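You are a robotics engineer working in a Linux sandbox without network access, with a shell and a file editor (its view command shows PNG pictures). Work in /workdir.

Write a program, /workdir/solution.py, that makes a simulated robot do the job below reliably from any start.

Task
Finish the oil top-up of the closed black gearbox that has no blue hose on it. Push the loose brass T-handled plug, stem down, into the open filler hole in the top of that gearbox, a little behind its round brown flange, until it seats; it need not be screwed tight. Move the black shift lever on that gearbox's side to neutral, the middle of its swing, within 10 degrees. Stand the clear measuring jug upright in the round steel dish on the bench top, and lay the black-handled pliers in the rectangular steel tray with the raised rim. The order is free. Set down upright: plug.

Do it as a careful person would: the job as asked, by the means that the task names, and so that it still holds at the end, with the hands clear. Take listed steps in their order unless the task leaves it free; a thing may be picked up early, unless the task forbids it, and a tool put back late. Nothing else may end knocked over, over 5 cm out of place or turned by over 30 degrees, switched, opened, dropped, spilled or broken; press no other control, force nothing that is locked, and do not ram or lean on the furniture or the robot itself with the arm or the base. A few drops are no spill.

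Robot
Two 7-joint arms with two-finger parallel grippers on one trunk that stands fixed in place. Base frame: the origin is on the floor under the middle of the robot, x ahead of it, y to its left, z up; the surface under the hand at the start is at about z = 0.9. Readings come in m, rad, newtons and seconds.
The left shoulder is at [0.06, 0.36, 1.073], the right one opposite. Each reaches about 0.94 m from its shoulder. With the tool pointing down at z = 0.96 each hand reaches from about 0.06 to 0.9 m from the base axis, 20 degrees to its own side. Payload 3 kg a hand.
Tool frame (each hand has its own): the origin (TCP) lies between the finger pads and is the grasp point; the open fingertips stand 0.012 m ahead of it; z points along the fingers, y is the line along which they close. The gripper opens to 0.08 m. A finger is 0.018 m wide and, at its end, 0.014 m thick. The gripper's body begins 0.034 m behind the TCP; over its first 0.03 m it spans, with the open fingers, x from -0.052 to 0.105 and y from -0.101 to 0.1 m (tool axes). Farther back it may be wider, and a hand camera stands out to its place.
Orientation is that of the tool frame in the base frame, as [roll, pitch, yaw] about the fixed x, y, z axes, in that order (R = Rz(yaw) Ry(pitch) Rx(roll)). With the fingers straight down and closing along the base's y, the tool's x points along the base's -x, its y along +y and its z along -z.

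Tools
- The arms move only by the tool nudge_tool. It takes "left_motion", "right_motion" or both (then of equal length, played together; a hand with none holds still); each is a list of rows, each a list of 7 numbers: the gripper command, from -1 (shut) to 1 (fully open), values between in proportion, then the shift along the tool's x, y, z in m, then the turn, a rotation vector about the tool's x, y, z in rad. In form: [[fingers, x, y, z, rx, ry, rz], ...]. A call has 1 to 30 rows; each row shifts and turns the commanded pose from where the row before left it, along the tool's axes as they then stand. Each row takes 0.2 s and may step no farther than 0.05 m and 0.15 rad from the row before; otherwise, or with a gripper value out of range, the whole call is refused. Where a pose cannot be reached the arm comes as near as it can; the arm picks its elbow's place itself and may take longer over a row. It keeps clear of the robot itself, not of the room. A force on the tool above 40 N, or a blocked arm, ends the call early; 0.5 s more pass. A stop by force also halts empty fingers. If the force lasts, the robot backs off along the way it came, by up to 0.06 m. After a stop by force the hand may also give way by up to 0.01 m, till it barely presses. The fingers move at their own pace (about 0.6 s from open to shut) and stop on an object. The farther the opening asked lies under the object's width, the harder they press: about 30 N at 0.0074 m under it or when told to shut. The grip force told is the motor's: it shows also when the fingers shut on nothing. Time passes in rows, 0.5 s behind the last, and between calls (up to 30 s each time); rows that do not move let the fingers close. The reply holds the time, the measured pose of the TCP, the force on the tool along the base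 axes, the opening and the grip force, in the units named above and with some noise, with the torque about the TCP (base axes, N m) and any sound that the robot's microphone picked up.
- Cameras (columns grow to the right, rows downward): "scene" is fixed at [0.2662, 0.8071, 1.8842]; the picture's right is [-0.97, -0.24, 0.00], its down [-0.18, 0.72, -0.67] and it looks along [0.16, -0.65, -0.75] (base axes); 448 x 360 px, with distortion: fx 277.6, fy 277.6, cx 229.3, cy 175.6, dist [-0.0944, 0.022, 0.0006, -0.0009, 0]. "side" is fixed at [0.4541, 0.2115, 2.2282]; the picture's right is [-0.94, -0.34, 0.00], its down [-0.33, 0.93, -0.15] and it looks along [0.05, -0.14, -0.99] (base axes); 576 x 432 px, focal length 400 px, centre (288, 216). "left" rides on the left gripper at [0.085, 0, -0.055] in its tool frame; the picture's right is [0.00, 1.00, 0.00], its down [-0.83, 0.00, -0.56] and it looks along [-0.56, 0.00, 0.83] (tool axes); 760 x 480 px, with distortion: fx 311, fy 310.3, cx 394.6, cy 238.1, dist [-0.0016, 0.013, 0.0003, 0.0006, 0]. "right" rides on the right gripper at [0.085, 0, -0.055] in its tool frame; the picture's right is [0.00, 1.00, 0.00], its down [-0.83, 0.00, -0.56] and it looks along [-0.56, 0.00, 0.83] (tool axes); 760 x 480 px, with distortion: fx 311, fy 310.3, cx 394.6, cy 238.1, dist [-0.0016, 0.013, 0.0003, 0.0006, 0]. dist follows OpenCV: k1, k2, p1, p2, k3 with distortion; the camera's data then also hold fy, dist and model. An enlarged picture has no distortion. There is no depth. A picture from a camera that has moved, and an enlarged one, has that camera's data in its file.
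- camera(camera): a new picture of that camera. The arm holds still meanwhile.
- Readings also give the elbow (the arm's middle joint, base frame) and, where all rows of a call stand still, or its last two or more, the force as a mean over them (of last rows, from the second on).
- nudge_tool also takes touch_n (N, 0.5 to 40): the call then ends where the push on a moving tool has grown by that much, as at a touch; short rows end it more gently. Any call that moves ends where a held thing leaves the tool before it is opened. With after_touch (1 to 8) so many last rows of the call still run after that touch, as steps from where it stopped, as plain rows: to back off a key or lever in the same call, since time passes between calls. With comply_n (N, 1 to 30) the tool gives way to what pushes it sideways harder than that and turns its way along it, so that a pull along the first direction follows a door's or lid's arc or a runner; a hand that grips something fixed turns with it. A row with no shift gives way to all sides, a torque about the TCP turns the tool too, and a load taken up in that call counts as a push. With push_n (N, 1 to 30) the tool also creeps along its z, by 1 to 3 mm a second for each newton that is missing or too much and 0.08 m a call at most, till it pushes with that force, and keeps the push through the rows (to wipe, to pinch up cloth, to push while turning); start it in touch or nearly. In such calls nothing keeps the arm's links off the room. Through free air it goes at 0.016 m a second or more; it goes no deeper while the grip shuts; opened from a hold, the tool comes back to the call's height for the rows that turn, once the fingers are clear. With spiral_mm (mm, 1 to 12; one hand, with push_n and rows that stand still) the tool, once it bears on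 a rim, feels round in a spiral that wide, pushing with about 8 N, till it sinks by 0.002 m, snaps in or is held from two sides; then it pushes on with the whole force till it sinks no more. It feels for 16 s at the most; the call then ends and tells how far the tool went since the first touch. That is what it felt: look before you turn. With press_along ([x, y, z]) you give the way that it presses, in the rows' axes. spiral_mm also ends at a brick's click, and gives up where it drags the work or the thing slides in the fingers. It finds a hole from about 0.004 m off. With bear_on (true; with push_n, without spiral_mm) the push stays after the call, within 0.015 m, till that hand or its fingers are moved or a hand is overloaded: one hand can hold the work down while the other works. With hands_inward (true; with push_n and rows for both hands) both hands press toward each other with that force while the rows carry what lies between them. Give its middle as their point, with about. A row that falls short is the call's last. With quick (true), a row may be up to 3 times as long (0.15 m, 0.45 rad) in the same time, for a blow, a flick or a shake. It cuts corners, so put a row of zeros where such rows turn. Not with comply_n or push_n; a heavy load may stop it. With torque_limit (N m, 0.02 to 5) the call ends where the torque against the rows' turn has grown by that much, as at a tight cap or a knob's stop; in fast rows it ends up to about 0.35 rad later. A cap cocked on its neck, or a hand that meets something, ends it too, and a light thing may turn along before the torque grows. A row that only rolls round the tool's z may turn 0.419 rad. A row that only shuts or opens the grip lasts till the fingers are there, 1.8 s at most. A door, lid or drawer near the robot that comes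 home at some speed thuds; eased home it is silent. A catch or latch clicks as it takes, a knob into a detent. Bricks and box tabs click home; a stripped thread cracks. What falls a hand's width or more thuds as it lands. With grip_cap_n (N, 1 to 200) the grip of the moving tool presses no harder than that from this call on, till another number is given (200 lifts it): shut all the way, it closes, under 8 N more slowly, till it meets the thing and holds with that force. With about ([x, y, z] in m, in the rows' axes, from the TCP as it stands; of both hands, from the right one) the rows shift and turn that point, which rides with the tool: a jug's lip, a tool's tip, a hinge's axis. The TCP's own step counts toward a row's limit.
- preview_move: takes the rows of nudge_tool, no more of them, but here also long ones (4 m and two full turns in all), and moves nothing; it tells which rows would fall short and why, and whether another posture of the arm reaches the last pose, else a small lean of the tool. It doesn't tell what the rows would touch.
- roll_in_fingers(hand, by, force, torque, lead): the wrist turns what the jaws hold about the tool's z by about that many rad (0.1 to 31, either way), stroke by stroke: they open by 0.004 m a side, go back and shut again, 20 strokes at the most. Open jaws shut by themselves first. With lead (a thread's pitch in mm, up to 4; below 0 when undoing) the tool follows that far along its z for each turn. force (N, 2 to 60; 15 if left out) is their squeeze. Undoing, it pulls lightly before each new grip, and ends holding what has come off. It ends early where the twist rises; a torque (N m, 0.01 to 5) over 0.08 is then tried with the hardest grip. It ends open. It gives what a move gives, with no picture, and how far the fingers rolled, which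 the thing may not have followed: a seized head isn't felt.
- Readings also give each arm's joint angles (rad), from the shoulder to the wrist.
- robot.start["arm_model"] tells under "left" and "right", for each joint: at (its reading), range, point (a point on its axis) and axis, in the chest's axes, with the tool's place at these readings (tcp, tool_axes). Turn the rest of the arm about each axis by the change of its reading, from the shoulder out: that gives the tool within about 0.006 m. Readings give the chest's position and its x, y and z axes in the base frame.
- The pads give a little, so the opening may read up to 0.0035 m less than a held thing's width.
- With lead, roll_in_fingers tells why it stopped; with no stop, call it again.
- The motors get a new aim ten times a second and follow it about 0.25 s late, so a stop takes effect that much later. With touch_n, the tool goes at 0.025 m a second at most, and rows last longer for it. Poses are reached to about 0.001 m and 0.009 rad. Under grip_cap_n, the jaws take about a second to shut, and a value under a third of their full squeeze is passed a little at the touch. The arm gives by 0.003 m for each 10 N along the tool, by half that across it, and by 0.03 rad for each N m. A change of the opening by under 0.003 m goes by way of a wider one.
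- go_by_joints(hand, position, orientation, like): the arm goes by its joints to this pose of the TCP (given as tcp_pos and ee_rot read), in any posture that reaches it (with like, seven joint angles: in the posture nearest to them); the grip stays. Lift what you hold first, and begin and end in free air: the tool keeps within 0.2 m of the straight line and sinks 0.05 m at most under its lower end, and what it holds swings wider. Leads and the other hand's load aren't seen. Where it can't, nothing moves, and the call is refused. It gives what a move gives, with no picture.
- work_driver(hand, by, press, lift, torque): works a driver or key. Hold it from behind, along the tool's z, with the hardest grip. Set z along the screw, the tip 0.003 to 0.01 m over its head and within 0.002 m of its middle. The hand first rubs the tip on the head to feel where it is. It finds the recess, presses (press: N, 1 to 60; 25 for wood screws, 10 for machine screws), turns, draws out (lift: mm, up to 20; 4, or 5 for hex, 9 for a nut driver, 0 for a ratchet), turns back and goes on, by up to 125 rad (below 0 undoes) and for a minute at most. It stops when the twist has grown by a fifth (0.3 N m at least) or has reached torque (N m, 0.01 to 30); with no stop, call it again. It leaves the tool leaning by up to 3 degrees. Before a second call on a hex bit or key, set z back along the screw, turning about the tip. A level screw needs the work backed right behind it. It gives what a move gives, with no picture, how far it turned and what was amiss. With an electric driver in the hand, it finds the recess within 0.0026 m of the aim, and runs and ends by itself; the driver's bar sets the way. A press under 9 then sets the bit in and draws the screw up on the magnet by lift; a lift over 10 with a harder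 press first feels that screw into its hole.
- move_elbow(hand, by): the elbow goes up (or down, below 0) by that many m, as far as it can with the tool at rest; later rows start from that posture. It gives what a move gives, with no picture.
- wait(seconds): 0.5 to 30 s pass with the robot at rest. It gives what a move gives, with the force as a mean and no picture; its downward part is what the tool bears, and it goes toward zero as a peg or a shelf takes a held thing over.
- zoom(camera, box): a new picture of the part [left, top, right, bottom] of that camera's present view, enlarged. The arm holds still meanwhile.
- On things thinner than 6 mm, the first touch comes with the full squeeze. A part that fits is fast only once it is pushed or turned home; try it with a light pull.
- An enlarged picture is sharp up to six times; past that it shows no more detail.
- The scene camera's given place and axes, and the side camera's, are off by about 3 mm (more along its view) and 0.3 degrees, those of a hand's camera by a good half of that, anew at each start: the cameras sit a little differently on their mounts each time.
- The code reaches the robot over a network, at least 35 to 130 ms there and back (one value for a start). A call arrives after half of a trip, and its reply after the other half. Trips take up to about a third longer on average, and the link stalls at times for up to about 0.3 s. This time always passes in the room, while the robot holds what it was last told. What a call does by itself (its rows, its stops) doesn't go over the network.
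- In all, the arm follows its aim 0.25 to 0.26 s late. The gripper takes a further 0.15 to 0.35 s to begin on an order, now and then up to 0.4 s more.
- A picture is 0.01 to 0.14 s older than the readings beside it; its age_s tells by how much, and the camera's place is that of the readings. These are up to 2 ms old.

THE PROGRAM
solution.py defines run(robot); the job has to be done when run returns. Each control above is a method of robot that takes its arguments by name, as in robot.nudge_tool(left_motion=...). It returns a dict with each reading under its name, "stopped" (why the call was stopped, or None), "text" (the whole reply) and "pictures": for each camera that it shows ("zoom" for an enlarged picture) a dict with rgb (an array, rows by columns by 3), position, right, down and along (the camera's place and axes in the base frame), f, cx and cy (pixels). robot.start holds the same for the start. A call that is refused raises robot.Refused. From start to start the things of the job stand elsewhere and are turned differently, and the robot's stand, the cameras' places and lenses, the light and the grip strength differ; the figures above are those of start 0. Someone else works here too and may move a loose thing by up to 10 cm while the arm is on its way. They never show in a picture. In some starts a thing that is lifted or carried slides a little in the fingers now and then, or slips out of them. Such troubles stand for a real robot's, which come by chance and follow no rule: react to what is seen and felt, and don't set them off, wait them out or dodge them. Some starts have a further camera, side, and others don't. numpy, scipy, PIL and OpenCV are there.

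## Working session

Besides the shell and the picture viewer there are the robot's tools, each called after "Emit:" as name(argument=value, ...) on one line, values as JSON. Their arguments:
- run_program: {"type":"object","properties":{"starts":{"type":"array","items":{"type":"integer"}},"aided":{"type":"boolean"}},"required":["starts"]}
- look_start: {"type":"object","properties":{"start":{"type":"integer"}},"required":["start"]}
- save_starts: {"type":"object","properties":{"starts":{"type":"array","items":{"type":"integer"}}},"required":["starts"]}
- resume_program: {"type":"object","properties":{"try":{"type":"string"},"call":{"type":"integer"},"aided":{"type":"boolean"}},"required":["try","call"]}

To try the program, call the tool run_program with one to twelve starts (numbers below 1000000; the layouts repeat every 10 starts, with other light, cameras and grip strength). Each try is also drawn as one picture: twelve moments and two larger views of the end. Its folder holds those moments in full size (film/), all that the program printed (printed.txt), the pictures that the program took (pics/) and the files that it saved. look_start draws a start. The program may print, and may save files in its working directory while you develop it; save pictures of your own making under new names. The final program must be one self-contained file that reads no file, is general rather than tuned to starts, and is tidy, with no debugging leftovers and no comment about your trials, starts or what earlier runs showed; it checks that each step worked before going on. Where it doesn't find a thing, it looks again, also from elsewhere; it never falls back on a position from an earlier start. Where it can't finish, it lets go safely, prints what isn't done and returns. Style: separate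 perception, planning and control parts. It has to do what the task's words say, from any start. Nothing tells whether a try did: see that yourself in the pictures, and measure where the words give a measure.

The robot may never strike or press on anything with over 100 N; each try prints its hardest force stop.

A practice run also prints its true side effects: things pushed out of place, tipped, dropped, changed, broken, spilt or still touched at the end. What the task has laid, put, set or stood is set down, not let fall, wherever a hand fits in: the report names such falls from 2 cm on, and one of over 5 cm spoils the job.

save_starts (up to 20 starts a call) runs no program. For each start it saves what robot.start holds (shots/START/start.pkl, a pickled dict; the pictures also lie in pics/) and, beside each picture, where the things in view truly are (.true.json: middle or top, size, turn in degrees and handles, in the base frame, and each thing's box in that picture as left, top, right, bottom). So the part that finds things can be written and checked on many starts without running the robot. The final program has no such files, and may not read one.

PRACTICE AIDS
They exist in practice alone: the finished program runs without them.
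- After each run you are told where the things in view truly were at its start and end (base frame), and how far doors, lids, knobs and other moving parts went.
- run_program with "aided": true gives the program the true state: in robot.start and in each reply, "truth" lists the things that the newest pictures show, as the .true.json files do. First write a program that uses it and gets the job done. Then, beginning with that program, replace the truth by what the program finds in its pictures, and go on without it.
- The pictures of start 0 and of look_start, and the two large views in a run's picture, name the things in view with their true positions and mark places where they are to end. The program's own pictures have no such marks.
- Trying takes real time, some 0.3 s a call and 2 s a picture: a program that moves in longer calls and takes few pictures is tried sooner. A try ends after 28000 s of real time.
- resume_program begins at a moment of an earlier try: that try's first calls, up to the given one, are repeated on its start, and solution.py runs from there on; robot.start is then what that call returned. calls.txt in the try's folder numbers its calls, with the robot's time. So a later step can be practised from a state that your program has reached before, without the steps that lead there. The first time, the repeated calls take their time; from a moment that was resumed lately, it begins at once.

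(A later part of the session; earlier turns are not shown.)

Emit:
run_program(starts=[60,61,62,63,64,65,66,67,68,69], aided=true)

```text
start 60: the program ran to its end; ended at 146 s after 128 calls; force stops 0; side effects: none; picture: runs/022_start60/film.png
truly, at the start (base frame, m): oil filler plug middle [0.44, 0.15, 0.918], turned -90.0 degrees; bolted gearbox middle [0.686, 0.03, 1.065], turned 90.0 degrees; bolted shift lever middle [0.615, -0.068, 1.171], turned to 31.9 degrees (shut -32.0, open 32.0); measuring jug middle [0.402, -0.18, 0.972], turned -129.0 degrees; parts dish top [0.611, -0.368, 0.914], turned -177.0 degrees; circlip pliers middle [0.572, 0.369, 0.905], turned -90.0 degrees; drying tray top [0.4, 0.416, 0.901], turned 94.0 degrees; inner mounting bolt middle [0.7, -0.157, 1.148], turned to 0.0 degrees (shut 0.0, open 14283.0); bolt shank middle [0.7, -0.12, 1.148], slid to 0.0 (shut 0.0, open 0.063); bolted output coupling middle [0.52, 0.01, 1.112], turned to 0.0 degrees (shut 0.0, open 360.0); outer mounting bolt middle [0.7, 0.233, 1.149], turned to 0.0 degrees (shut 0.0, open 9474.0); bolt shank middle [0.7, 0.206, 1.149], slid to 0.0 (shut 0.0, open 0.042)
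truly, at the end (base frame, m): oil filler plug middle [0.617, 0.046, 1.208], turned -89.0 degrees; bolted gearbox middle [0.686, 0.03, 1.065], turned 90.0 degrees; bolted shift lever middle [0.611, -0.068, 1.172], turned to 0.0 degrees (shut -32.0, open 32.0); measuring jug middle [0.597, -0.38, 0.986], turned -140.0 degrees; parts dish top [0.611, -0.368, 0.914], turned -177.0 degrees; circlip pliers middle [0.411, 0.419, 0.909], turned -78.0 degrees; drying tray top [0.4, 0.416, 0.901], turned 94.0 degrees; bolted output coupling middle [0.52, 0.01, 1.112], turned to 0.0 degrees (shut 0.0, open 360.0)
truly, parts that move: bolted shift lever turns from -32 (shut) to 32 (open) degrees: 31.9 at the start, 0 to 31.9 on the way, 0 at the end; inner mounting bolt turns from 0 (shut) to 14283 (open) degrees: 0 at the start, 0 to 0 on the way, 0 at the end; bolt shank slides from 0 (shut) to 63 (open) mm: 0 at the start, 0 to 0 on the way, 0 at the end; bolted output coupling turns from 0 (shut) to 360 (open) degrees: 0 at the start, 0 to 0 on the way, 0 at the end; outer mounting bolt turns from 0 (shut) to 9474 (open) degrees: 0 at the start, 0 to 0 on the way, 0 at the end; bolt shank slides from 0 (shut) to 42 (open) mm: 0 at the start, 0 to 0 on the way, 0 at the end; bolted input shaft turns from 0 (shut) to 360 (open) degrees: 0 at the start, 0 to 0 on the way, 0 at the end; spanners drawer slides from 0 (shut) to 400 (open) mm: 0 at the start, 0 to 0 on the way, 0 at the end

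start 61: the program ran to its end; ended at 173 s after 147 calls; force stops 0; side effects: none; picture: runs/022_start61/film.png
truly, at the start (base frame, m): oil filler plug middle [0.39, 0.1, 0.918], turned -90.0 degrees; bolted gearbox middle [0.636, -0.02, 1.065], turned 90.0 degrees; bolted shift lever middle [0.565, -0.117, 1.171], turned to 31.9 degrees (shut -32.0, open 32.0); measuring jug middle [0.27, -0.122, 0.972], turned -90.0 degrees; parts dish top [0.62, -0.314, 0.914], turned -57.0 degrees; circlip pliers middle [0.521, 0.319, 0.905], turned -90.0 degrees; drying tray top [0.336, 0.28, 0.901], turned 15.0 degrees; bolted output coupling middle [0.47, -0.04, 1.112], turned to 0.0 degrees (shut 0.0, open 360.0); bolt shank middle [0.65, -0.17, 1.148], slid to 0.0 (shut 0.0, open 0.063); bolt shank middle [0.65, 0.157, 1.149], slid to 0.0 (shut 0.0, open 0.042); outer mounting bolt middle [0.65, 0.183, 1.149], turned to 0.0 degrees (shut 0.0, open 9474.0); inner mounting bolt middle [0.65, -0.207, 1.148], turned to 0.0 degrees (shut 0.0, open 14283.0)
truly, at the end (base frame, m): oil filler plug middle [0.567, -0.004, 1.208], turned -88.0 degrees; bolted gearbox middle [0.636, -0.02, 1.065], turned 90.0 degrees; bolted shift lever middle [0.561, -0.117, 1.172], turned to 0.0 degrees (shut -32.0, open 32.0); measuring jug middle [0.607, -0.324, 0.986], turned -141.0 degrees; parts dish top [0.62, -0.314, 0.914], turned -57.0 degrees; circlip pliers middle [0.346, 0.264, 0.909], turned -157.0 degrees; drying tray top [0.336, 0.28, 0.901], turned 15.0 degrees; bolted output coupling middle [0.47, -0.04, 1.112], turned to 0.0 degrees (shut 0.0, open 360.0); inner mounting bolt middle [0.65, -0.207, 1.148], turned to 0.0 degrees (shut 0.0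, open 14283.0); outer mounting bolt middle [0.65, 0.183, 1.149], turned to 0.0 degrees (shut 0.0, open 9474.0); bolt shank middle [0.65, -0.17, 1.148], slid to 0.0 (shut 0.0, open 0.063); bolt shank middle [0.65, 0.157, 1.149], slid to 0.0 (shut 0.0, open 0.042)
truly, parts that move: bolted shift lever turns from -32 (shut) to 32 (open) degrees: 31.9 at the start, 0 to 31.9 on the way, 0 at the end; bolted output coupling turns from 0 (shut) to 360 (open) degrees: 0 at the start, 0 to 0 on the way, 0 at the end; bolt shank slides from 0 (shut) to 63 (open) mm: 0 at the start, 0 to 0 on the way, 0 at the end; bolt shank slides from 0 (shut) to 42 (open) mm: 0 at the start, 0 to 0 on the way, 0 at the end; outer mounting bolt turns from 0 (shut) to 9474 (open) degrees: 0 at the start, 0 to 0 on the way, 0 at the end; inner mounting bolt turns from 0 (shut) to 14283 (open) degrees: 0 at the start, 0 to 0 on the way, 0 at the end; bolted input shaft turns from 0 (shut) to 360 (open) degrees: 0 at the start, 0 to 0 on the way, 0 at the end; spanners drawer slides from 0 (shut) to 400 (open) mm: 0 at the start, 0 to 0 on the way, 0 at the end
plug: stopped in row 6 (left hand): the held thing left the tool; the commanded pose is now the measured one

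start 62: the program ran to its end; ended at 157 s after 124 calls; force stops 0; side effects: none; picture: runs/022_start62/film.png
truly, at the start (base frame, m): oil filler plug middle [0.44, 0.2, 0.918], turned -90.0 degrees; bolted gearbox middle [0.686, 0.08, 1.065], turned 90.0 degrees; bolted shift lever middle [0.615, -0.018, 1.171], turned to 31.9 degrees (shut -32.0, open 32.0); measuring jug middle [0.35, -0.194, 0.972], turned -8.0 degrees; parts dish top [0.672, -0.245, 0.914], turned 101.0 degrees; circlip pliers middle [0.572, 0.419, 0.905], turned -90.0 degrees; drying tray top [0.373, 0.48, 0.901], turned -7.0 degrees; bolted output coupling middle [0.52, 0.06, 1.112], turned to 0.0 degrees (shut 0.0, open 360.0); inner mounting bolt middle [0.7, -0.107, 1.148], turned to 0.0 degrees (shut 0.0, open 14283.0); bolt shank middle [0.7, -0.07, 1.148], slid to 0.0 (shut 0.0, open 0.063)
truly, at the end (base frame, m): oil filler plug middle [0.617, 0.096, 1.208], turned -89.0 degrees; bolted gearbox middle [0.686, 0.08, 1.065], turned 90.0 degrees; bolted shift lever middle [0.611, -0.018, 1.172], turned to 0.0 degrees (shut -32.0, open 32.0); measuring jug middle [0.659, -0.258, 0.986], turned -137.0 degrees; parts dish top [0.672, -0.245, 0.914], turned 101.0 degrees; circlip pliers middle [0.374, 0.493, 0.909], turned 0.0 degrees; drying tray top [0.373, 0.48, 0.901], turned -7.0 degrees; bolted output coupling middle [0.52, 0.06, 1.112], turned to -0.0 degrees (shut 0.0, open 360.0); bolt shank middle [0.7, 0.256, 1.149], slid to 0.0 (shut 0.0, open 0.042); outer mounting bolt middle [0.7, 0.283, 1.149], turned to 0.0 degrees (shut 0.0, open 9474.0)
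truly, parts that move: bolted shift lever turns from -32 (shut) to 32 (open) degrees: 31.9 at the start, 0 to 31.9 on the way, 0 at the end; bolted output coupling turns from 0 (shut) to 360 (open) degrees: 0 at the start, 0 to 0 on the way, -0 at the end; inner mounting bolt turns from 0 (shut) to 14283 (open) degrees: 0 at the start, 0 to 0 on the way, 0 at the end; bolt shank slides from 0 (shut) to 63 (open) mm: 0 at the start, 0 to 0 on the way, 0 at the end; outer mounting bolt turns from 0 (shut) to 9474 (open) degrees: 0 at the start, 0 to 0 on the way, 0 at the end; bolt shank slides from 0 (shut) to 42 (open) mm: 0 at the start, 0 to 0 on the way, 0 at the end; bolted input shaft turns from 0 (shut) to 360 (open) degrees: 0 at the start, 0 to 0 on the way, 0 at the end; heater dial turns from 0 (shut) to 90 (open) degrees: 0 at the start, 0 to 0 on the way, 0 at the end

start 63: the program ran to its end; ended at 155 s after 121 calls; force stops 0; side effects: none; picture: runs/022_start63/film.png
truly, at the start (base frame, m): oil filler plug middle [0.44, 0.0, 0.918], turned -90.0 degrees; bolted gearbox middle [0.686, -0.12, 1.065], turned 90.0 degrees; bolted shift lever middle [0.615, -0.217, 1.171], turned to 31.9 degrees (shut -32.0, open 32.0); measuring jug middle [0.372, -0.318, 0.972], turned 71.0 degrees; parts dish top [0.623, -0.459, 0.914], turned -153.0 degrees; circlip pliers middle [0.571, 0.219, 0.905], turned -90.0 degrees; drying tray top [0.42, 0.194, 0.901], turned -83.0 degrees; bolted output coupling middle [0.52, -0.14, 1.112], turned to 0.0 degrees (shut 0.0, open 360.0); bolt shank middle [0.7, -0.27, 1.148], slid to 0.0 (shut 0.0, open 0.063); inner mounting bolt middle [0.7, -0.307, 1.148], turned to 0.0 degrees (shut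 0.0, open 14283.0)
truly, at the end (base frame, m): oil filler plug middle [0.617, -0.104, 1.208], turned -89.0 degrees; bolted gearbox middle [0.686, -0.12, 1.065], turned 90.0 degrees; bolted shift lever middle [0.611, -0.217, 1.172], turned to 0.0 degrees (shut -32.0, open 32.0); measuring jug middle [0.614, -0.453, 0.986], turned 138.0 degrees; parts dish top [0.623, -0.459, 0.914], turned -153.0 degrees; circlip pliers middle [0.435, 0.196, 0.909], turned -76.0 degrees; drying tray top [0.42, 0.194, 0.901], turned -83.0 degrees; bolted output coupling middle [0.52, -0.14, 1.112], turned to 0.0 degrees (shut 0.0, open 360.0); bolt shank middle [0.7, -0.27, 1.148], slid to 0.0 (shut 0.0, open 0.063); inner mounting bolt middle [0.7, -0.307, 1.148], turned to 0.0 degrees (shut 0.0, open 14283.0)
truly, parts that move: bolted shift lever turns from -32 (shut) to 32 (open) degrees: 31.9 at the start, 0 to 31.9 on the way, 0 at the end; bolted output coupling turns from 0 (shut) to 360 (open) degrees: 0 at the start, 0 to 0 on the way, 0 at the end; bolt shank slides from 0 (shut) to 63 (open) mm: 0 at the start, 0 to 0 on the way, 0 at the end; inner mounting bolt turns from 0 (shut) to 14283 (open) degrees: 0 at the start, 0 to 0 on the way, 0 at the end; bolted input shaft turns from 0 (shut) to 360 (open) degrees: 0 at the start, 0 to 0 on the way, 0 at the end; bolt shank slides from 0 (shut) to 42 (open) mm: 0 at the start, 0 to 0 on the way, 0 at the end; outer mounting bolt turns from 0 (shut) to 9474 (open) degrees: 0 at the start, 0 to 0 on the way, 0 at the end; spanners drawer slides from 0 (shut) to 400 (open) mm: 0 at the start, 0 to 0 on the way, 0 at the end

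start 64: the program ran to its end; ended at 217 s after 178 calls; force stops 0; side effects: none; picture: runs/022_start64/film.png
truly, at the start (base frame, m): oil filler plug middle [0.39, 0.15, 0.918], turned -90.0 degrees; bolted gearbox middle [0.636, 0.03, 1.065], turned 90.0 degrees; bolted shift lever middle [0.565, -0.067, 1.171], turned to 31.9 degrees (shut -32.0, open 32.0); measuring jug middle [0.291, -0.18, 0.972], turned -3.0 degrees; parts dish top [0.549, -0.299, 0.914], turned 85.0 degrees; circlip pliers middle [0.521, 0.369, 0.905], turned -90.0 degrees; drying tray top [0.347, 0.283, 0.901], turned -176.0 degrees; bolt shank middle [0.65, 0.207, 1.149], slid to 0.0 (shut 0.0, open 0.042); outer mounting bolt middle [0.65, 0.233, 1.149], turned to 0.0 degrees (shut 0.0, open 9474.0); bolted output coupling middle [0.47, 0.01, 1.112], turned to 0.0 degrees (shut 0.0, open 360.0); bolt shank middle [0.65, -0.12, 1.148], slid to 0.0 (shut 0.0, open 0.063); inner mounting bolt middle [0.65, -0.157, 1.148], turned to 0.0 degrees (shut 0.0, open 14283.0); clutch spring middle [0.812, 0.297, 1.189], turned -82.0 degrees; clutch spring middle [0.815, 0.275, 1.165], turned -82.0 degrees
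truly, at the end (base frame, m): oil filler plug middle [0.567, 0.046, 1.208], turned -58.0 degrees; bolted gearbox middle [0.636, 0.03, 1.065], turned 90.0 degrees; bolted shift lever middle [0.561, -0.067, 1.172], turned to 0.0 degrees (shut -32.0, open 32.0); measuring jug middle [0.535, -0.29, 0.986], turned 138.0 degrees; parts dish top [0.549, -0.299, 0.914], turned 85.0 degrees; circlip pliers middle [0.35, 0.267, 0.909], turned -169.0 degrees; drying tray top [0.347, 0.283, 0.901], turned -176.0 degrees; bolted output coupling middle [0.47, 0.01, 1.112], turned to 0.0 degrees (shut 0.0, open 360.0); outer mounting bolt middle [0.65, 0.233, 1.149], turned to 0.0 degrees (shut 0.0, open 9474.0); bolt shank middle [0.65, 0.207, 1.149], slid to 0.0 (shut 0.0, open 0.042); inner mounting bolt middle [0.65, -0.157, 1.148], turned to 0.0 degrees (shut 0.0, open 14283.0); bolt shank middle [0.65, -0.12, 1.148], slid to 0.0 (shut 0.0, open 0.063)
truly, parts that move: bolted shift lever turns from -32 (shut) to 32 (open) degrees: 31.9 at the start, 0 to 31.9 on the way, 0 at the end; bolt shank slides from 0 (shut) to 42 (open) mm: 0 at the start, 0 to 0 on the way, 0 at the end; outer mounting bolt turns from 0 (shut) to 9474 (open) degrees: 0 at the start, 0 to 0 on the way, 0 at the end; bolted output coupling turns from 0 (shut) to 360 (open) degrees: 0 at the start, 0 to 0 on the way, 0 at the end; bolt shank slides from 0 (shut) to 63 (open) mm: 0 at the start, 0 to 0 on the way, 0 at the end; inner mounting bolt turns from 0 (shut) to 14283 (open) degrees: 0 at the start, 0 to 0 on the way, 0 at the end; pliers handle turns from 0 (shut) to 14 (open) degrees: -0 at the start, -0 to -0 on the way, -0 at the end; gauge needle turns from 0 (shut) to 270 (open) degrees: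 26.9 at the start, 26.9 to 26.9 on the way, 26.9 at the end
gearbox: no free way for the right hand
plug: stopped in row 8 (left hand): the held thing left the tool; the commanded pose is now the measured one

start 65: the program ran to its end; ended at 145 s after 123 calls; force stops 0; side effects: none; picture: runs/022_start65/film.png
truly, at the start (base frame, m): oil filler plug middle [0.44, 0.2, 0.918], turned -90.0 degrees; bolted gearbox middle [0.686, 0.08, 1.065], turned 90.0 degrees; bolted shift lever middle [0.615, -0.018, 1.171], turned to 31.9 degrees (shut -32.0, open 32.0); measuring jug middle [0.44, -0.122, 0.972], turned 98.0 degrees; parts dish top [0.665, -0.194, 0.914], turned -163.0 degrees; circlip pliers middle [0.572, 0.419, 0.905], turned -90.0 degrees; drying tray top [0.41, 0.505, 0.901], turned 96.0 degrees; bolted output coupling middle [0.52, 0.06, 1.112], turned to 0.0 degrees (shut 0.0, open 360.0); inner mounting bolt middle [0.7, -0.107, 1.148], turned to 0.0 degrees (shut 0.0, open 14283.0); bolt shank middle [0.7, -0.07, 1.148], slid to 0.0 (shut 0.0, open 0.063)
truly, at the end (base frame, m): oil filler plug middle [0.617, 0.096, 1.208], turned -90.0 degrees; bolted gearbox middle [0.686, 0.08, 1.065], turned 90.0 degrees; bolted shift lever middle [0.611, -0.018, 1.172], turned to -0.0 degrees (shut -32.0, open 32.0); measuring jug middle [0.652, -0.188, 0.986], turned 133.0 degrees; parts dish top [0.665, -0.194, 0.914], turned -163.0 degrees; circlip pliers middle [0.424, 0.503, 0.909], turned -77.0 degrees; drying tray top [0.41, 0.505, 0.901], turned 96.0 degrees; bolted output coupling middle [0.52, 0.06, 1.112], turned to 0.0 degrees (shut 0.0, open 360.0); outer mounting bolt middle [0.7, 0.283, 1.149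], turned to 0.0 degrees (shut 0.0, open 9474.0); bolt shank middle [0.7, 0.256, 1.149], slid to 0.0 (shut 0.0, open 0.042)
truly, parts that move: bolted shift lever turns from -32 (shut) to 32 (open) degrees: 31.9 at the start, -0.2 to 31.9 on the way, -0 at the end; bolted output coupling turns from 0 (shut) to 360 (open) degrees: 0 at the start, 0 to 0 on the way, 0 at the end; inner mounting bolt turns from 0 (shut) to 14283 (open) degrees: 0 at the start, 0 to 0 on the way, 0 at the end; bolt shank slides from 0 (shut) to 63 (open) mm: 0 at the start, 0 to 0 on the way, 0 at the end; outer mounting bolt turns from 0 (shut) to 9474 (open) degrees: 0 at the start, 0 to 0 on the way, 0 at the end; bolt shank slides from 0 (shut) to 42 (open) mm: 0 at the start, 0 to 0 on the way, 0 at the end; bolted input shaft turns from 0 (shut) to 360 (open) degrees: 0 at the start, 0 to 0 on the way, 0 at the end; spanners drawer slides from 0 (shut) to 400 (open) mm: 0 at the start, 0 to 0 on the way, 0 at the end

start 66: the program ran to its end; ended at 235 s after 178 calls; force stops 0; side effects: none; picture: runs/022_start66/film.png
truly, at the start (base frame, m): oil filler plug middle [0.39, 0.15, 0.918], turned -90.0 degrees; bolted gearbox middle [0.636, 0.03, 1.065], turned 90.0 degrees; bolted shift lever middle [0.565, -0.068, 1.171], turned to 31.9 degrees (shut -32.0, open 32.0); measuring jug middle [0.338, -0.207, 0.972], turned -91.0 degrees; parts dish top [0.53, -0.348, 0.914], turned 157.0 degrees; circlip pliers middle [0.522, 0.369, 0.905], turned -90.0 degrees; drying tray top [0.345, 0.454, 0.901], turned 89.0 degrees; bolted output coupling middle [0.47, 0.01, 1.112], turned to 0.0 degrees (shut 0.0, open 360.0); bolt shank middle [0.65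, -0.12, 1.148], slid to 0.0 (shut 0.0, open 0.063); inner mounting bolt middle [0.65, -0.157, 1.148], turned to 0.0 degrees (shut 0.0, open 14283.0)
truly, at the end (base frame, m): oil filler plug middle [0.567, 0.046, 1.208], turned -92.0 degrees; bolted gearbox middle [0.636, 0.03, 1.065], turned 90.0 degrees; bolted shift lever middle [0.561, -0.068, 1.172], turned to -0.0 degrees (shut -32.0, open 32.0); measuring jug middle [0.517, -0.358, 0.986], turned -138.0 degrees; parts dish top [0.53, -0.348, 0.914], turned 157.0 degrees; circlip pliers middle [0.357, 0.446, 0.909], turned -84.0 degrees; drying tray top [0.345, 0.454, 0.901], turned 89.0 degrees; bolted output coupling middle [0.47, 0.01, 1.112], turned to 0.0 degrees (shut 0.0, open 360.0); outer mounting bolt middle [0.65, 0.233, 1.149], turned to 0.0 degrees (shut 0.0, open 9474.0); bolt shank middle [0.65, 0.207, 1.149], slid to 0.0 (shut 0.0, open 0.042); inner mounting bolt middle [0.65, -0.157, 1.148], turned to 0.0 degrees (shut 0.0, open 14283.0); bolt shank middle [0.65, -0.12, 1.148], slid to 0.0 (shut 0.0, open 0.063)
truly, parts that move: bolted shift lever turns from -32 (shut) to 32 (open) degrees: 31.9 at the start, -0.5 to 31.9 on the way, -0 at the end; bolted output coupling turns from 0 (shut) to 360 (open) degrees: 0 at the start, 0 to 0 on the way, 0 at the end; bolt shank slides from 0 (shut) to 63 (open) mm: 0 at the start, 0 to 0 on the way, 0 at the end; inner mounting bolt turns from 0 (shut) to 14283 (open) degrees: 0 at the start, 0 to 0 on the way, 0 at the end; outer mounting bolt turns from 0 (shut) to 9474 (open) degrees: 0 at the start, 0 to 0 on the way, 0 at the end; bolt shank slides from 0 (shut) to 42 (open) mm: 0 at the start, 0 to 0 on the way, 0 at the end; bolted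 input shaft turns from 0 (shut) to 360 (open) degrees: 0 at the start, 0 to 0 on the way, 0 at the end; spanners drawer slides from 0 (shut) to 400 (open) mm: 0 at the start, 0 to 0 on the way, 0 at the end
gearbox: the shift lever does not go to neutral

start 67: the program ran to its end; ended at 266 s after 207 calls; force stops 1, the hardest at 40 N; side effects: none; picture: runs/022_start67/film.png
truly, at the start (base frame, m): oil filler plug middle [0.44, 0.0, 0.918], turned -90.0 degrees; bolted gearbox middle [0.686, -0.12, 1.065], turned 90.0 degrees; bolted shift lever middle [0.615, -0.217, 1.171], turned to 31.9 degrees (shut -32.0, open 32.0); measuring jug middle [0.444, -0.181, 0.972], turned -77.0 degrees; parts dish top [0.651, -0.411, 0.914], turned 127.0 degrees; circlip pliers middle [0.571, 0.219, 0.905], turned -90.0 degrees; drying tray top [0.383, 0.43, 0.901], turned 116.0 degrees; bolted output coupling middle [0.52, -0.14, 1.112], turned to 0.0 degrees (shut 0.0, open 360.0); inner mounting bolt middle [0.7, -0.307, 1.148], turned to 0.0 degrees (shut 0.0, open 14283.0); bolt shank middle [0.7, -0.27, 1.148], slid to 0.0 (shut 0.0, open 0.063); outer mounting bolt middle [0.7, 0.083, 1.149], turned to 0.0 degrees (shut 0.0, open 9474.0); bolt shank middle [0.7, 0.057, 1.149], slid to 0.0 (shut 0.0, open 0.042)
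truly, at the end (base frame, m): oil filler plug middle [0.616, -0.104, 1.208], turned -89.0 degrees; bolted gearbox middle [0.686, -0.12, 1.065], turned 90.0 degrees; bolted shift lever middle [0.611, -0.217, 1.172], turned to 0.0 degrees (shut -32.0, open 32.0); measuring jug middle [0.639, -0.418, 0.986], turned -135.0 degrees; parts dish top [0.651, -0.411, 0.914], turned 127.0 degrees; circlip pliers middle [0.4, 0.435, 0.909], turned -58.0 degrees; drying tray top [0.386, 0.432, 0.901], turned 116.0 degrees; bolted output coupling middle [0.52, -0.14, 1.112], turned to 0.0 degrees (shut 0.0, open 360.0); bolt shank middle [0.7, -0.27, 1.148], slid to 0.0 (shut 0.0, open 0.063)
truly, parts that move: bolted shift lever turns from -32 (shut) to 32 (open) degrees: 31.9 at the start, 0 to 31.9 on the way, 0 at the end; bolted output coupling turns from 0 (shut) to 360 (open) degrees: 0 at the start, 0 to 0 on the way, 0 at the end; inner mounting bolt turns from 0 (shut) to 14283 (open) degrees: 0 at the start, 0 to 0 on the way, 0 at the end; bolt shank slides from 0 (shut) to 63 (open) mm: 0 at the start, 0 to 0 on the way, 0 at the end; outer mounting bolt turns from 0 (shut) to 9474 (open) degrees: 0 at the start, 0 to 0 on the way, 0 at the end; bolt shank slides from 0 (shut) to 42 (open) mm: 0 at the start, 0 to 0 on the way, 0 at the end; bolted input shaft turns from 0 (shut) to 360 (open) degrees: 0 at the start, 0 to 0 on the way, 0 at the end; spanners drawer slides from 0 (shut) to 400 (open) mm: 0 at the start, 0 to 0 on the way, 0 at the end
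pliers: stopped in row 11 (left hand): the held thing left the tool; the commanded pose is now the measured one
pliers: the fingers did not close on the pliers
pliers: stopped in row 8 (left hand): the held thing left the tool; the commanded pose is now the measured one

start 68: the program ran to its end; ended at 140 s after 117 calls; force stops 0; side effects: none; picture: runs/022_start68/film.png
truly, at the start (base frame, m): oil filler plug middle [0.39, 0.2, 0.918], turned -90.0 degrees; bolted gearbox middle [0.636, 0.08, 1.065], turned 90.0 degrees; bolted shift lever middle [0.565, -0.018, 1.171], turned to 31.9 degrees (shut -32.0, open 32.0); measuring jug middle [0.318, -0.184, 0.972], turned 169.0 degrees; parts dish top [0.622, -0.226, 0.914], turned 16.0 degrees; circlip pliers middle [0.522, 0.419, 0.905], turned -90.0 degrees; drying tray top [0.318, 0.469, 0.901], turned 172.0 degrees; outer mounting bolt middle [0.65, 0.283, 1.149], turned to 0.0 degrees (shut 0.0, open 9474.0); bolt shank middle [0.65, 0.257, 1.149], slid to 0.0 (shut 0.0, open 0.042); bolted output coupling middle [0.47, 0.06, 1.112], turned to 0.0 degrees (shut 0.0, open 360.0); clutch spring middle [0.8, 0.437, 1.195], turned -82.0 degrees; clutch spring middle [0.812, 0.347, 1.189], turned -82.0 degrees; clutch spring middle [0.796, 0.463, 1.174], turned -82.0 degrees; clutch spring middle [0.815, 0.325, 1.165], turned -82.0 degrees; clutch spring middle [0.794, 0.476, 1.15], turned -82.0 degrees; bolt shank middle [0.65, -0.07, 1.148], slid to 0.0 (shut 0.0, open 0.063)
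truly, at the end (base frame, m): oil filler plug middle [0.567, 0.096, 1.208], turned -88.0 degrees; bolted gearbox middle [0.636, 0.08, 1.065], turned 90.0 degrees; bolted shift lever middle [0.561, -0.018, 1.172], turned to 0.0 degrees (shut -32.0, open 32.0); measuring jug middle [0.604, -0.224, 0.986], turned 169.0 degrees; parts dish top [0.622, -0.226, 0.914], turned 16.0 degrees; circlip pliers middle [0.317, 0.452, 0.909], turned 178.0 degrees; drying tray top [0.318, 0.469, 0.901], turned 172.0 degrees; bolted output coupling middle [0.47, 0.06, 1.112], turned to 0.0 degrees (shut 0.0, open 360.0); outer mounting bolt middle [0.65, 0.283, 1.149], turned to 0.0 degrees (shut 0.0, open 9474.0); bolt shank middle [0.65, 0.257, 1.149], slid to 0.0 (shut 0.0, open 0.042); inner mounting bolt middle [0.65, -0.107, 1.148], turned to 0.0 degrees (shut 0.0, open 14283.0)
truly, parts that move: bolted shift lever turns from -32 (shut) to 32 (open) degrees: 31.9 at the start, 0 to 31.9 on the way, 0 at the end; outer mounting bolt turns from 0 (shut) to 9474 (open) degrees: 0 at the start, 0 to 0 on the way, 0 at the end; bolt shank slides from 0 (shut) to 42 (open) mm: 0 at the start, 0 to 0 on the way, 0 at the end; bolted output coupling turns from 0 (shut) to 360 (open) degrees: 0 at the start, 0 to 0 on the way, 0 at the end; bolt shank slides from 0 (shut) to 63 (open) mm: 0 at the start, 0 to 0 on the way, 0 at the end; inner mounting bolt turns from 0 (shut) to 14283 (open) degrees: 0 at the start, 0 to 0 on the way, 0 at the end; bolted input shaft turns from 0 (shut) to 360 (open) degrees: 0 at the start, 0 to 0 on the way, 0 at the end; heater dial turns from 0 (shut) to 90 (open) degrees: 0 at the start, 0 to 0 on the way, 0 at the end

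start 69: the program ran to its end; ended at 151 s after 127 calls; force stops 0; side effects: none; picture: runs/022_start69/film.png
truly, at the start (base frame, m): oil filler plug middle [0.44, 0.2, 0.918], turned -90.0 degrees; bolted gearbox middle [0.686, 0.08, 1.065], turned 90.0 degrees; bolted shift lever middle [0.615, -0.018, 1.171], turned to 31.9 degrees (shut -32.0, open 32.0); measuring jug middle [0.386, -0.092, 0.972], turned 137.0 degrees; parts dish top [0.6, -0.23, 0.914], turned -80.0 degrees; circlip pliers middle [0.572, 0.419, 0.905], turned -90.0 degrees; drying tray top [0.38, 0.454, 0.901], turned 28.0 degrees; bolt shank middle [0.7, 0.256, 1.149], slid to 0.0 (shut 0.0, open 0.042); outer mounting bolt middle [0.7, 0.283, 1.149], turned to 0.0 degrees (shut 0.0, open 9474.0); inner mounting bolt middle [0.7, -0.107, 1.148], turned to 0.0 degrees (shut 0.0, open 14283.0); bolt shank middle [0.7, -0.07, 1.148], slid to 0.0 (shut 0.0, open 0.063); bolted output coupling middle [0.52, 0.06, 1.112], turned to 0.0 degrees (shut 0.0, open 360.0)
truly, at the end (base frame, m): oil filler plug middle [0.617, 0.096, 1.208], turned -88.0 degrees; bolted gearbox middle [0.686, 0.08, 1.065], turned 90.0 degrees; bolted shift lever middle [0.611, -0.018, 1.172], turned to 0.0 degrees (shut -32.0, open 32.0); measuring jug middle [0.589, -0.225, 0.986], turned 134.0 degrees; parts dish top [0.6, -0.23, 0.914], turned -80.0 degrees; circlip pliers middle [0.385, 0.441, 0.909], turned -145.0 degrees; drying tray top [0.38, 0.454, 0.901], turned 28.0 degrees; bolted output coupling middle [0.52, 0.06, 1.112], turned to 0.0 degrees (shut 0.0, open 360.0); outer mounting bolt middle [0.7, 0.283, 1.149], turned to 0.0 degrees (shut 0.0, open 9474.0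); bolt shank middle [0.7, 0.256, 1.149], slid to 0.0 (shut 0.0, open 0.042)
truly, parts that move: bolted shift lever turns from -32 (shut) to 32 (open) degrees: 31.9 at the start, 0 to 31.9 on the way, 0 at the end; bolt shank slides from 0 (shut) to 42 (open) mm: 0 at the start, 0 to 0 on the way, 0 at the end; outer mounting bolt turns from 0 (shut) to 9474 (open) degrees: 0 at the start, 0 to 0 on the way, 0 at the end; inner mounting bolt turns from 0 (shut) to 14283 (open) degrees: 0 at the start, 0 to 0 on the way, 0 at the end; bolt shank slides from 0 (shut) to 63 (open) mm: 0 at the start, 0 to 0 on the way, 0 at the end; bolted output coupling turns from 0 (shut) to 360 (open) degrees: 0 at the start, 0 to 0 on the way, 0 at the end; bolted input shaft turns from 0 (shut) to 360 (open) degrees: 0 at the start, 0 to 0 on the way, 0 at the end; heater dial turns from 0 (shut) to 90 (open) degrees: 0 at the start, 0 to 0 on the way, 0 at the end
```

```bash
cd /workdir && ls && wc -l src/*.py && cat build.sh && cat dev/rep.sh && cat src/p0.py
```

```text
__pycache__
build.sh
dev
pics
runs
shots
solution.py
src
src_015
start0
t1.py
t2.py
v
   85 src/p0.py
  125 src/p1.py
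  338 src/p2.py
  295 src/p3.py
  529 src/p4.py
 1372 total
#!/bin/bash
cd /workdir; cat src/p0.py src/p1.py src/p2.py src/p3.py src/p4.py > solution.py
if [ "$1" != final ]; then cat dev/dbg.py "$@" >> solution.py; fi
python -c "import solution" && (python -m pyflakes solution.py 2>/dev/null; true)
#!/bin/bash
# short report of a batch
cd /workdir; for d in runs/$1_*; do echo "== $d $(tail -1 $d/log.txt | cut -c1-11)"; grep "DROP\|LIES\|PRINT\|plans_to_stand plug [1-9]\|plans_to_put\|SLID\|CAL\|hanging\|STOP stopped\|preview\|Traceback\|Error" $d/log.txt | cut -c1-${2:-150} | head -${3:-14}; done
"""Finish a gearbox oil top-up: seat the filler plug, shift the lever to neutral,
stand the measuring jug in the dish and lay the pliers in the tray.

The file has four parts: shapes of the things, perception, planning and control.
Lengths are in metres and angles in radians. A pose is a 4 x 4 matrix in the base frame.
"""
import math
from collections import namedtuple
from contextlib import suppress
from functools import cached_property, partial

import cv2
import numpy as np
from scipy import fft
from scipy.spatial.transform import Rotation

UP = np.array([0.0, 0.0, 1.0])
BENCH = 0.9
BENCH_MIDDLE, BENCH_REACH = np.array([0.47, 0.0]), (0.36, 0.7)
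THINGS = ["gearbox", "dish", "tray", "jug", "pliers", "plug"]
DESTINATIONS = {"plug": "gearbox", "jug": "dish", "pliers": "tray"}


# ---------------------------------------------------------------- poses

def make_pose(place, axes=None):
    pose = np.eye(4)
    pose[:3, 3] = place
    if axes is not None:
        pose[:3, :3] = axes
    return pose


def turn(vector):
    return Rotation.from_rotvec(vector).as_matrix()


def standing(x, y, yaw, z=BENCH):
    return make_pose([x, y, z], turn(UP * yaw))


def shifted(pose, shift):
    return make_pose(pose[:3, 3] + shift, pose[:3, :3])


def raised(pose, height):
    return shifted(pose, UP * height)


def backed(tool, distance):
    """The tool drawn back along its fingers."""
    return shifted(tool, -distance * tool[:3, 2])


def carry(pose, points):
    """Points given in a pose's own frame, in the frame that the pose is given in."""
    return np.asarray(points, float) @ pose[:3, :3].T + pose[:3, 3]


def inverse(pose):
    return make_pose(-pose[:3, :3].T @ pose[:3, 3], pose[:3, :3].T)


def yaw_of(pose):
    return math.atan2(pose[1, 0], pose[0, 0])


def tilt_of(pose):
    return math.acos(np.clip(pose[2, 2], -1, 1))


def wrap(angle, period=2 * math.pi):
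    return (angle + period / 2) % period - period / 2


def gap(a, b):
    """Distance and angle between two poses."""
    angle = Rotation.from_matrix(a[:3, :3].T @ b[:3, :3]).magnitude()
    return float(np.linalg.norm(a[:3, 3] - b[:3, 3])), float(angle)


def tool_down(place, yaw=0.0, lean=0.0):
    """Fingers down. At yaw 0 the camera is on the robot's side; a lean makes it look more steeply."""
    return make_pose(place, turn(UP * yaw) @ np.diag([-1.0, 1.0, -1.0]) @ turn([0, lean, 0]))
```

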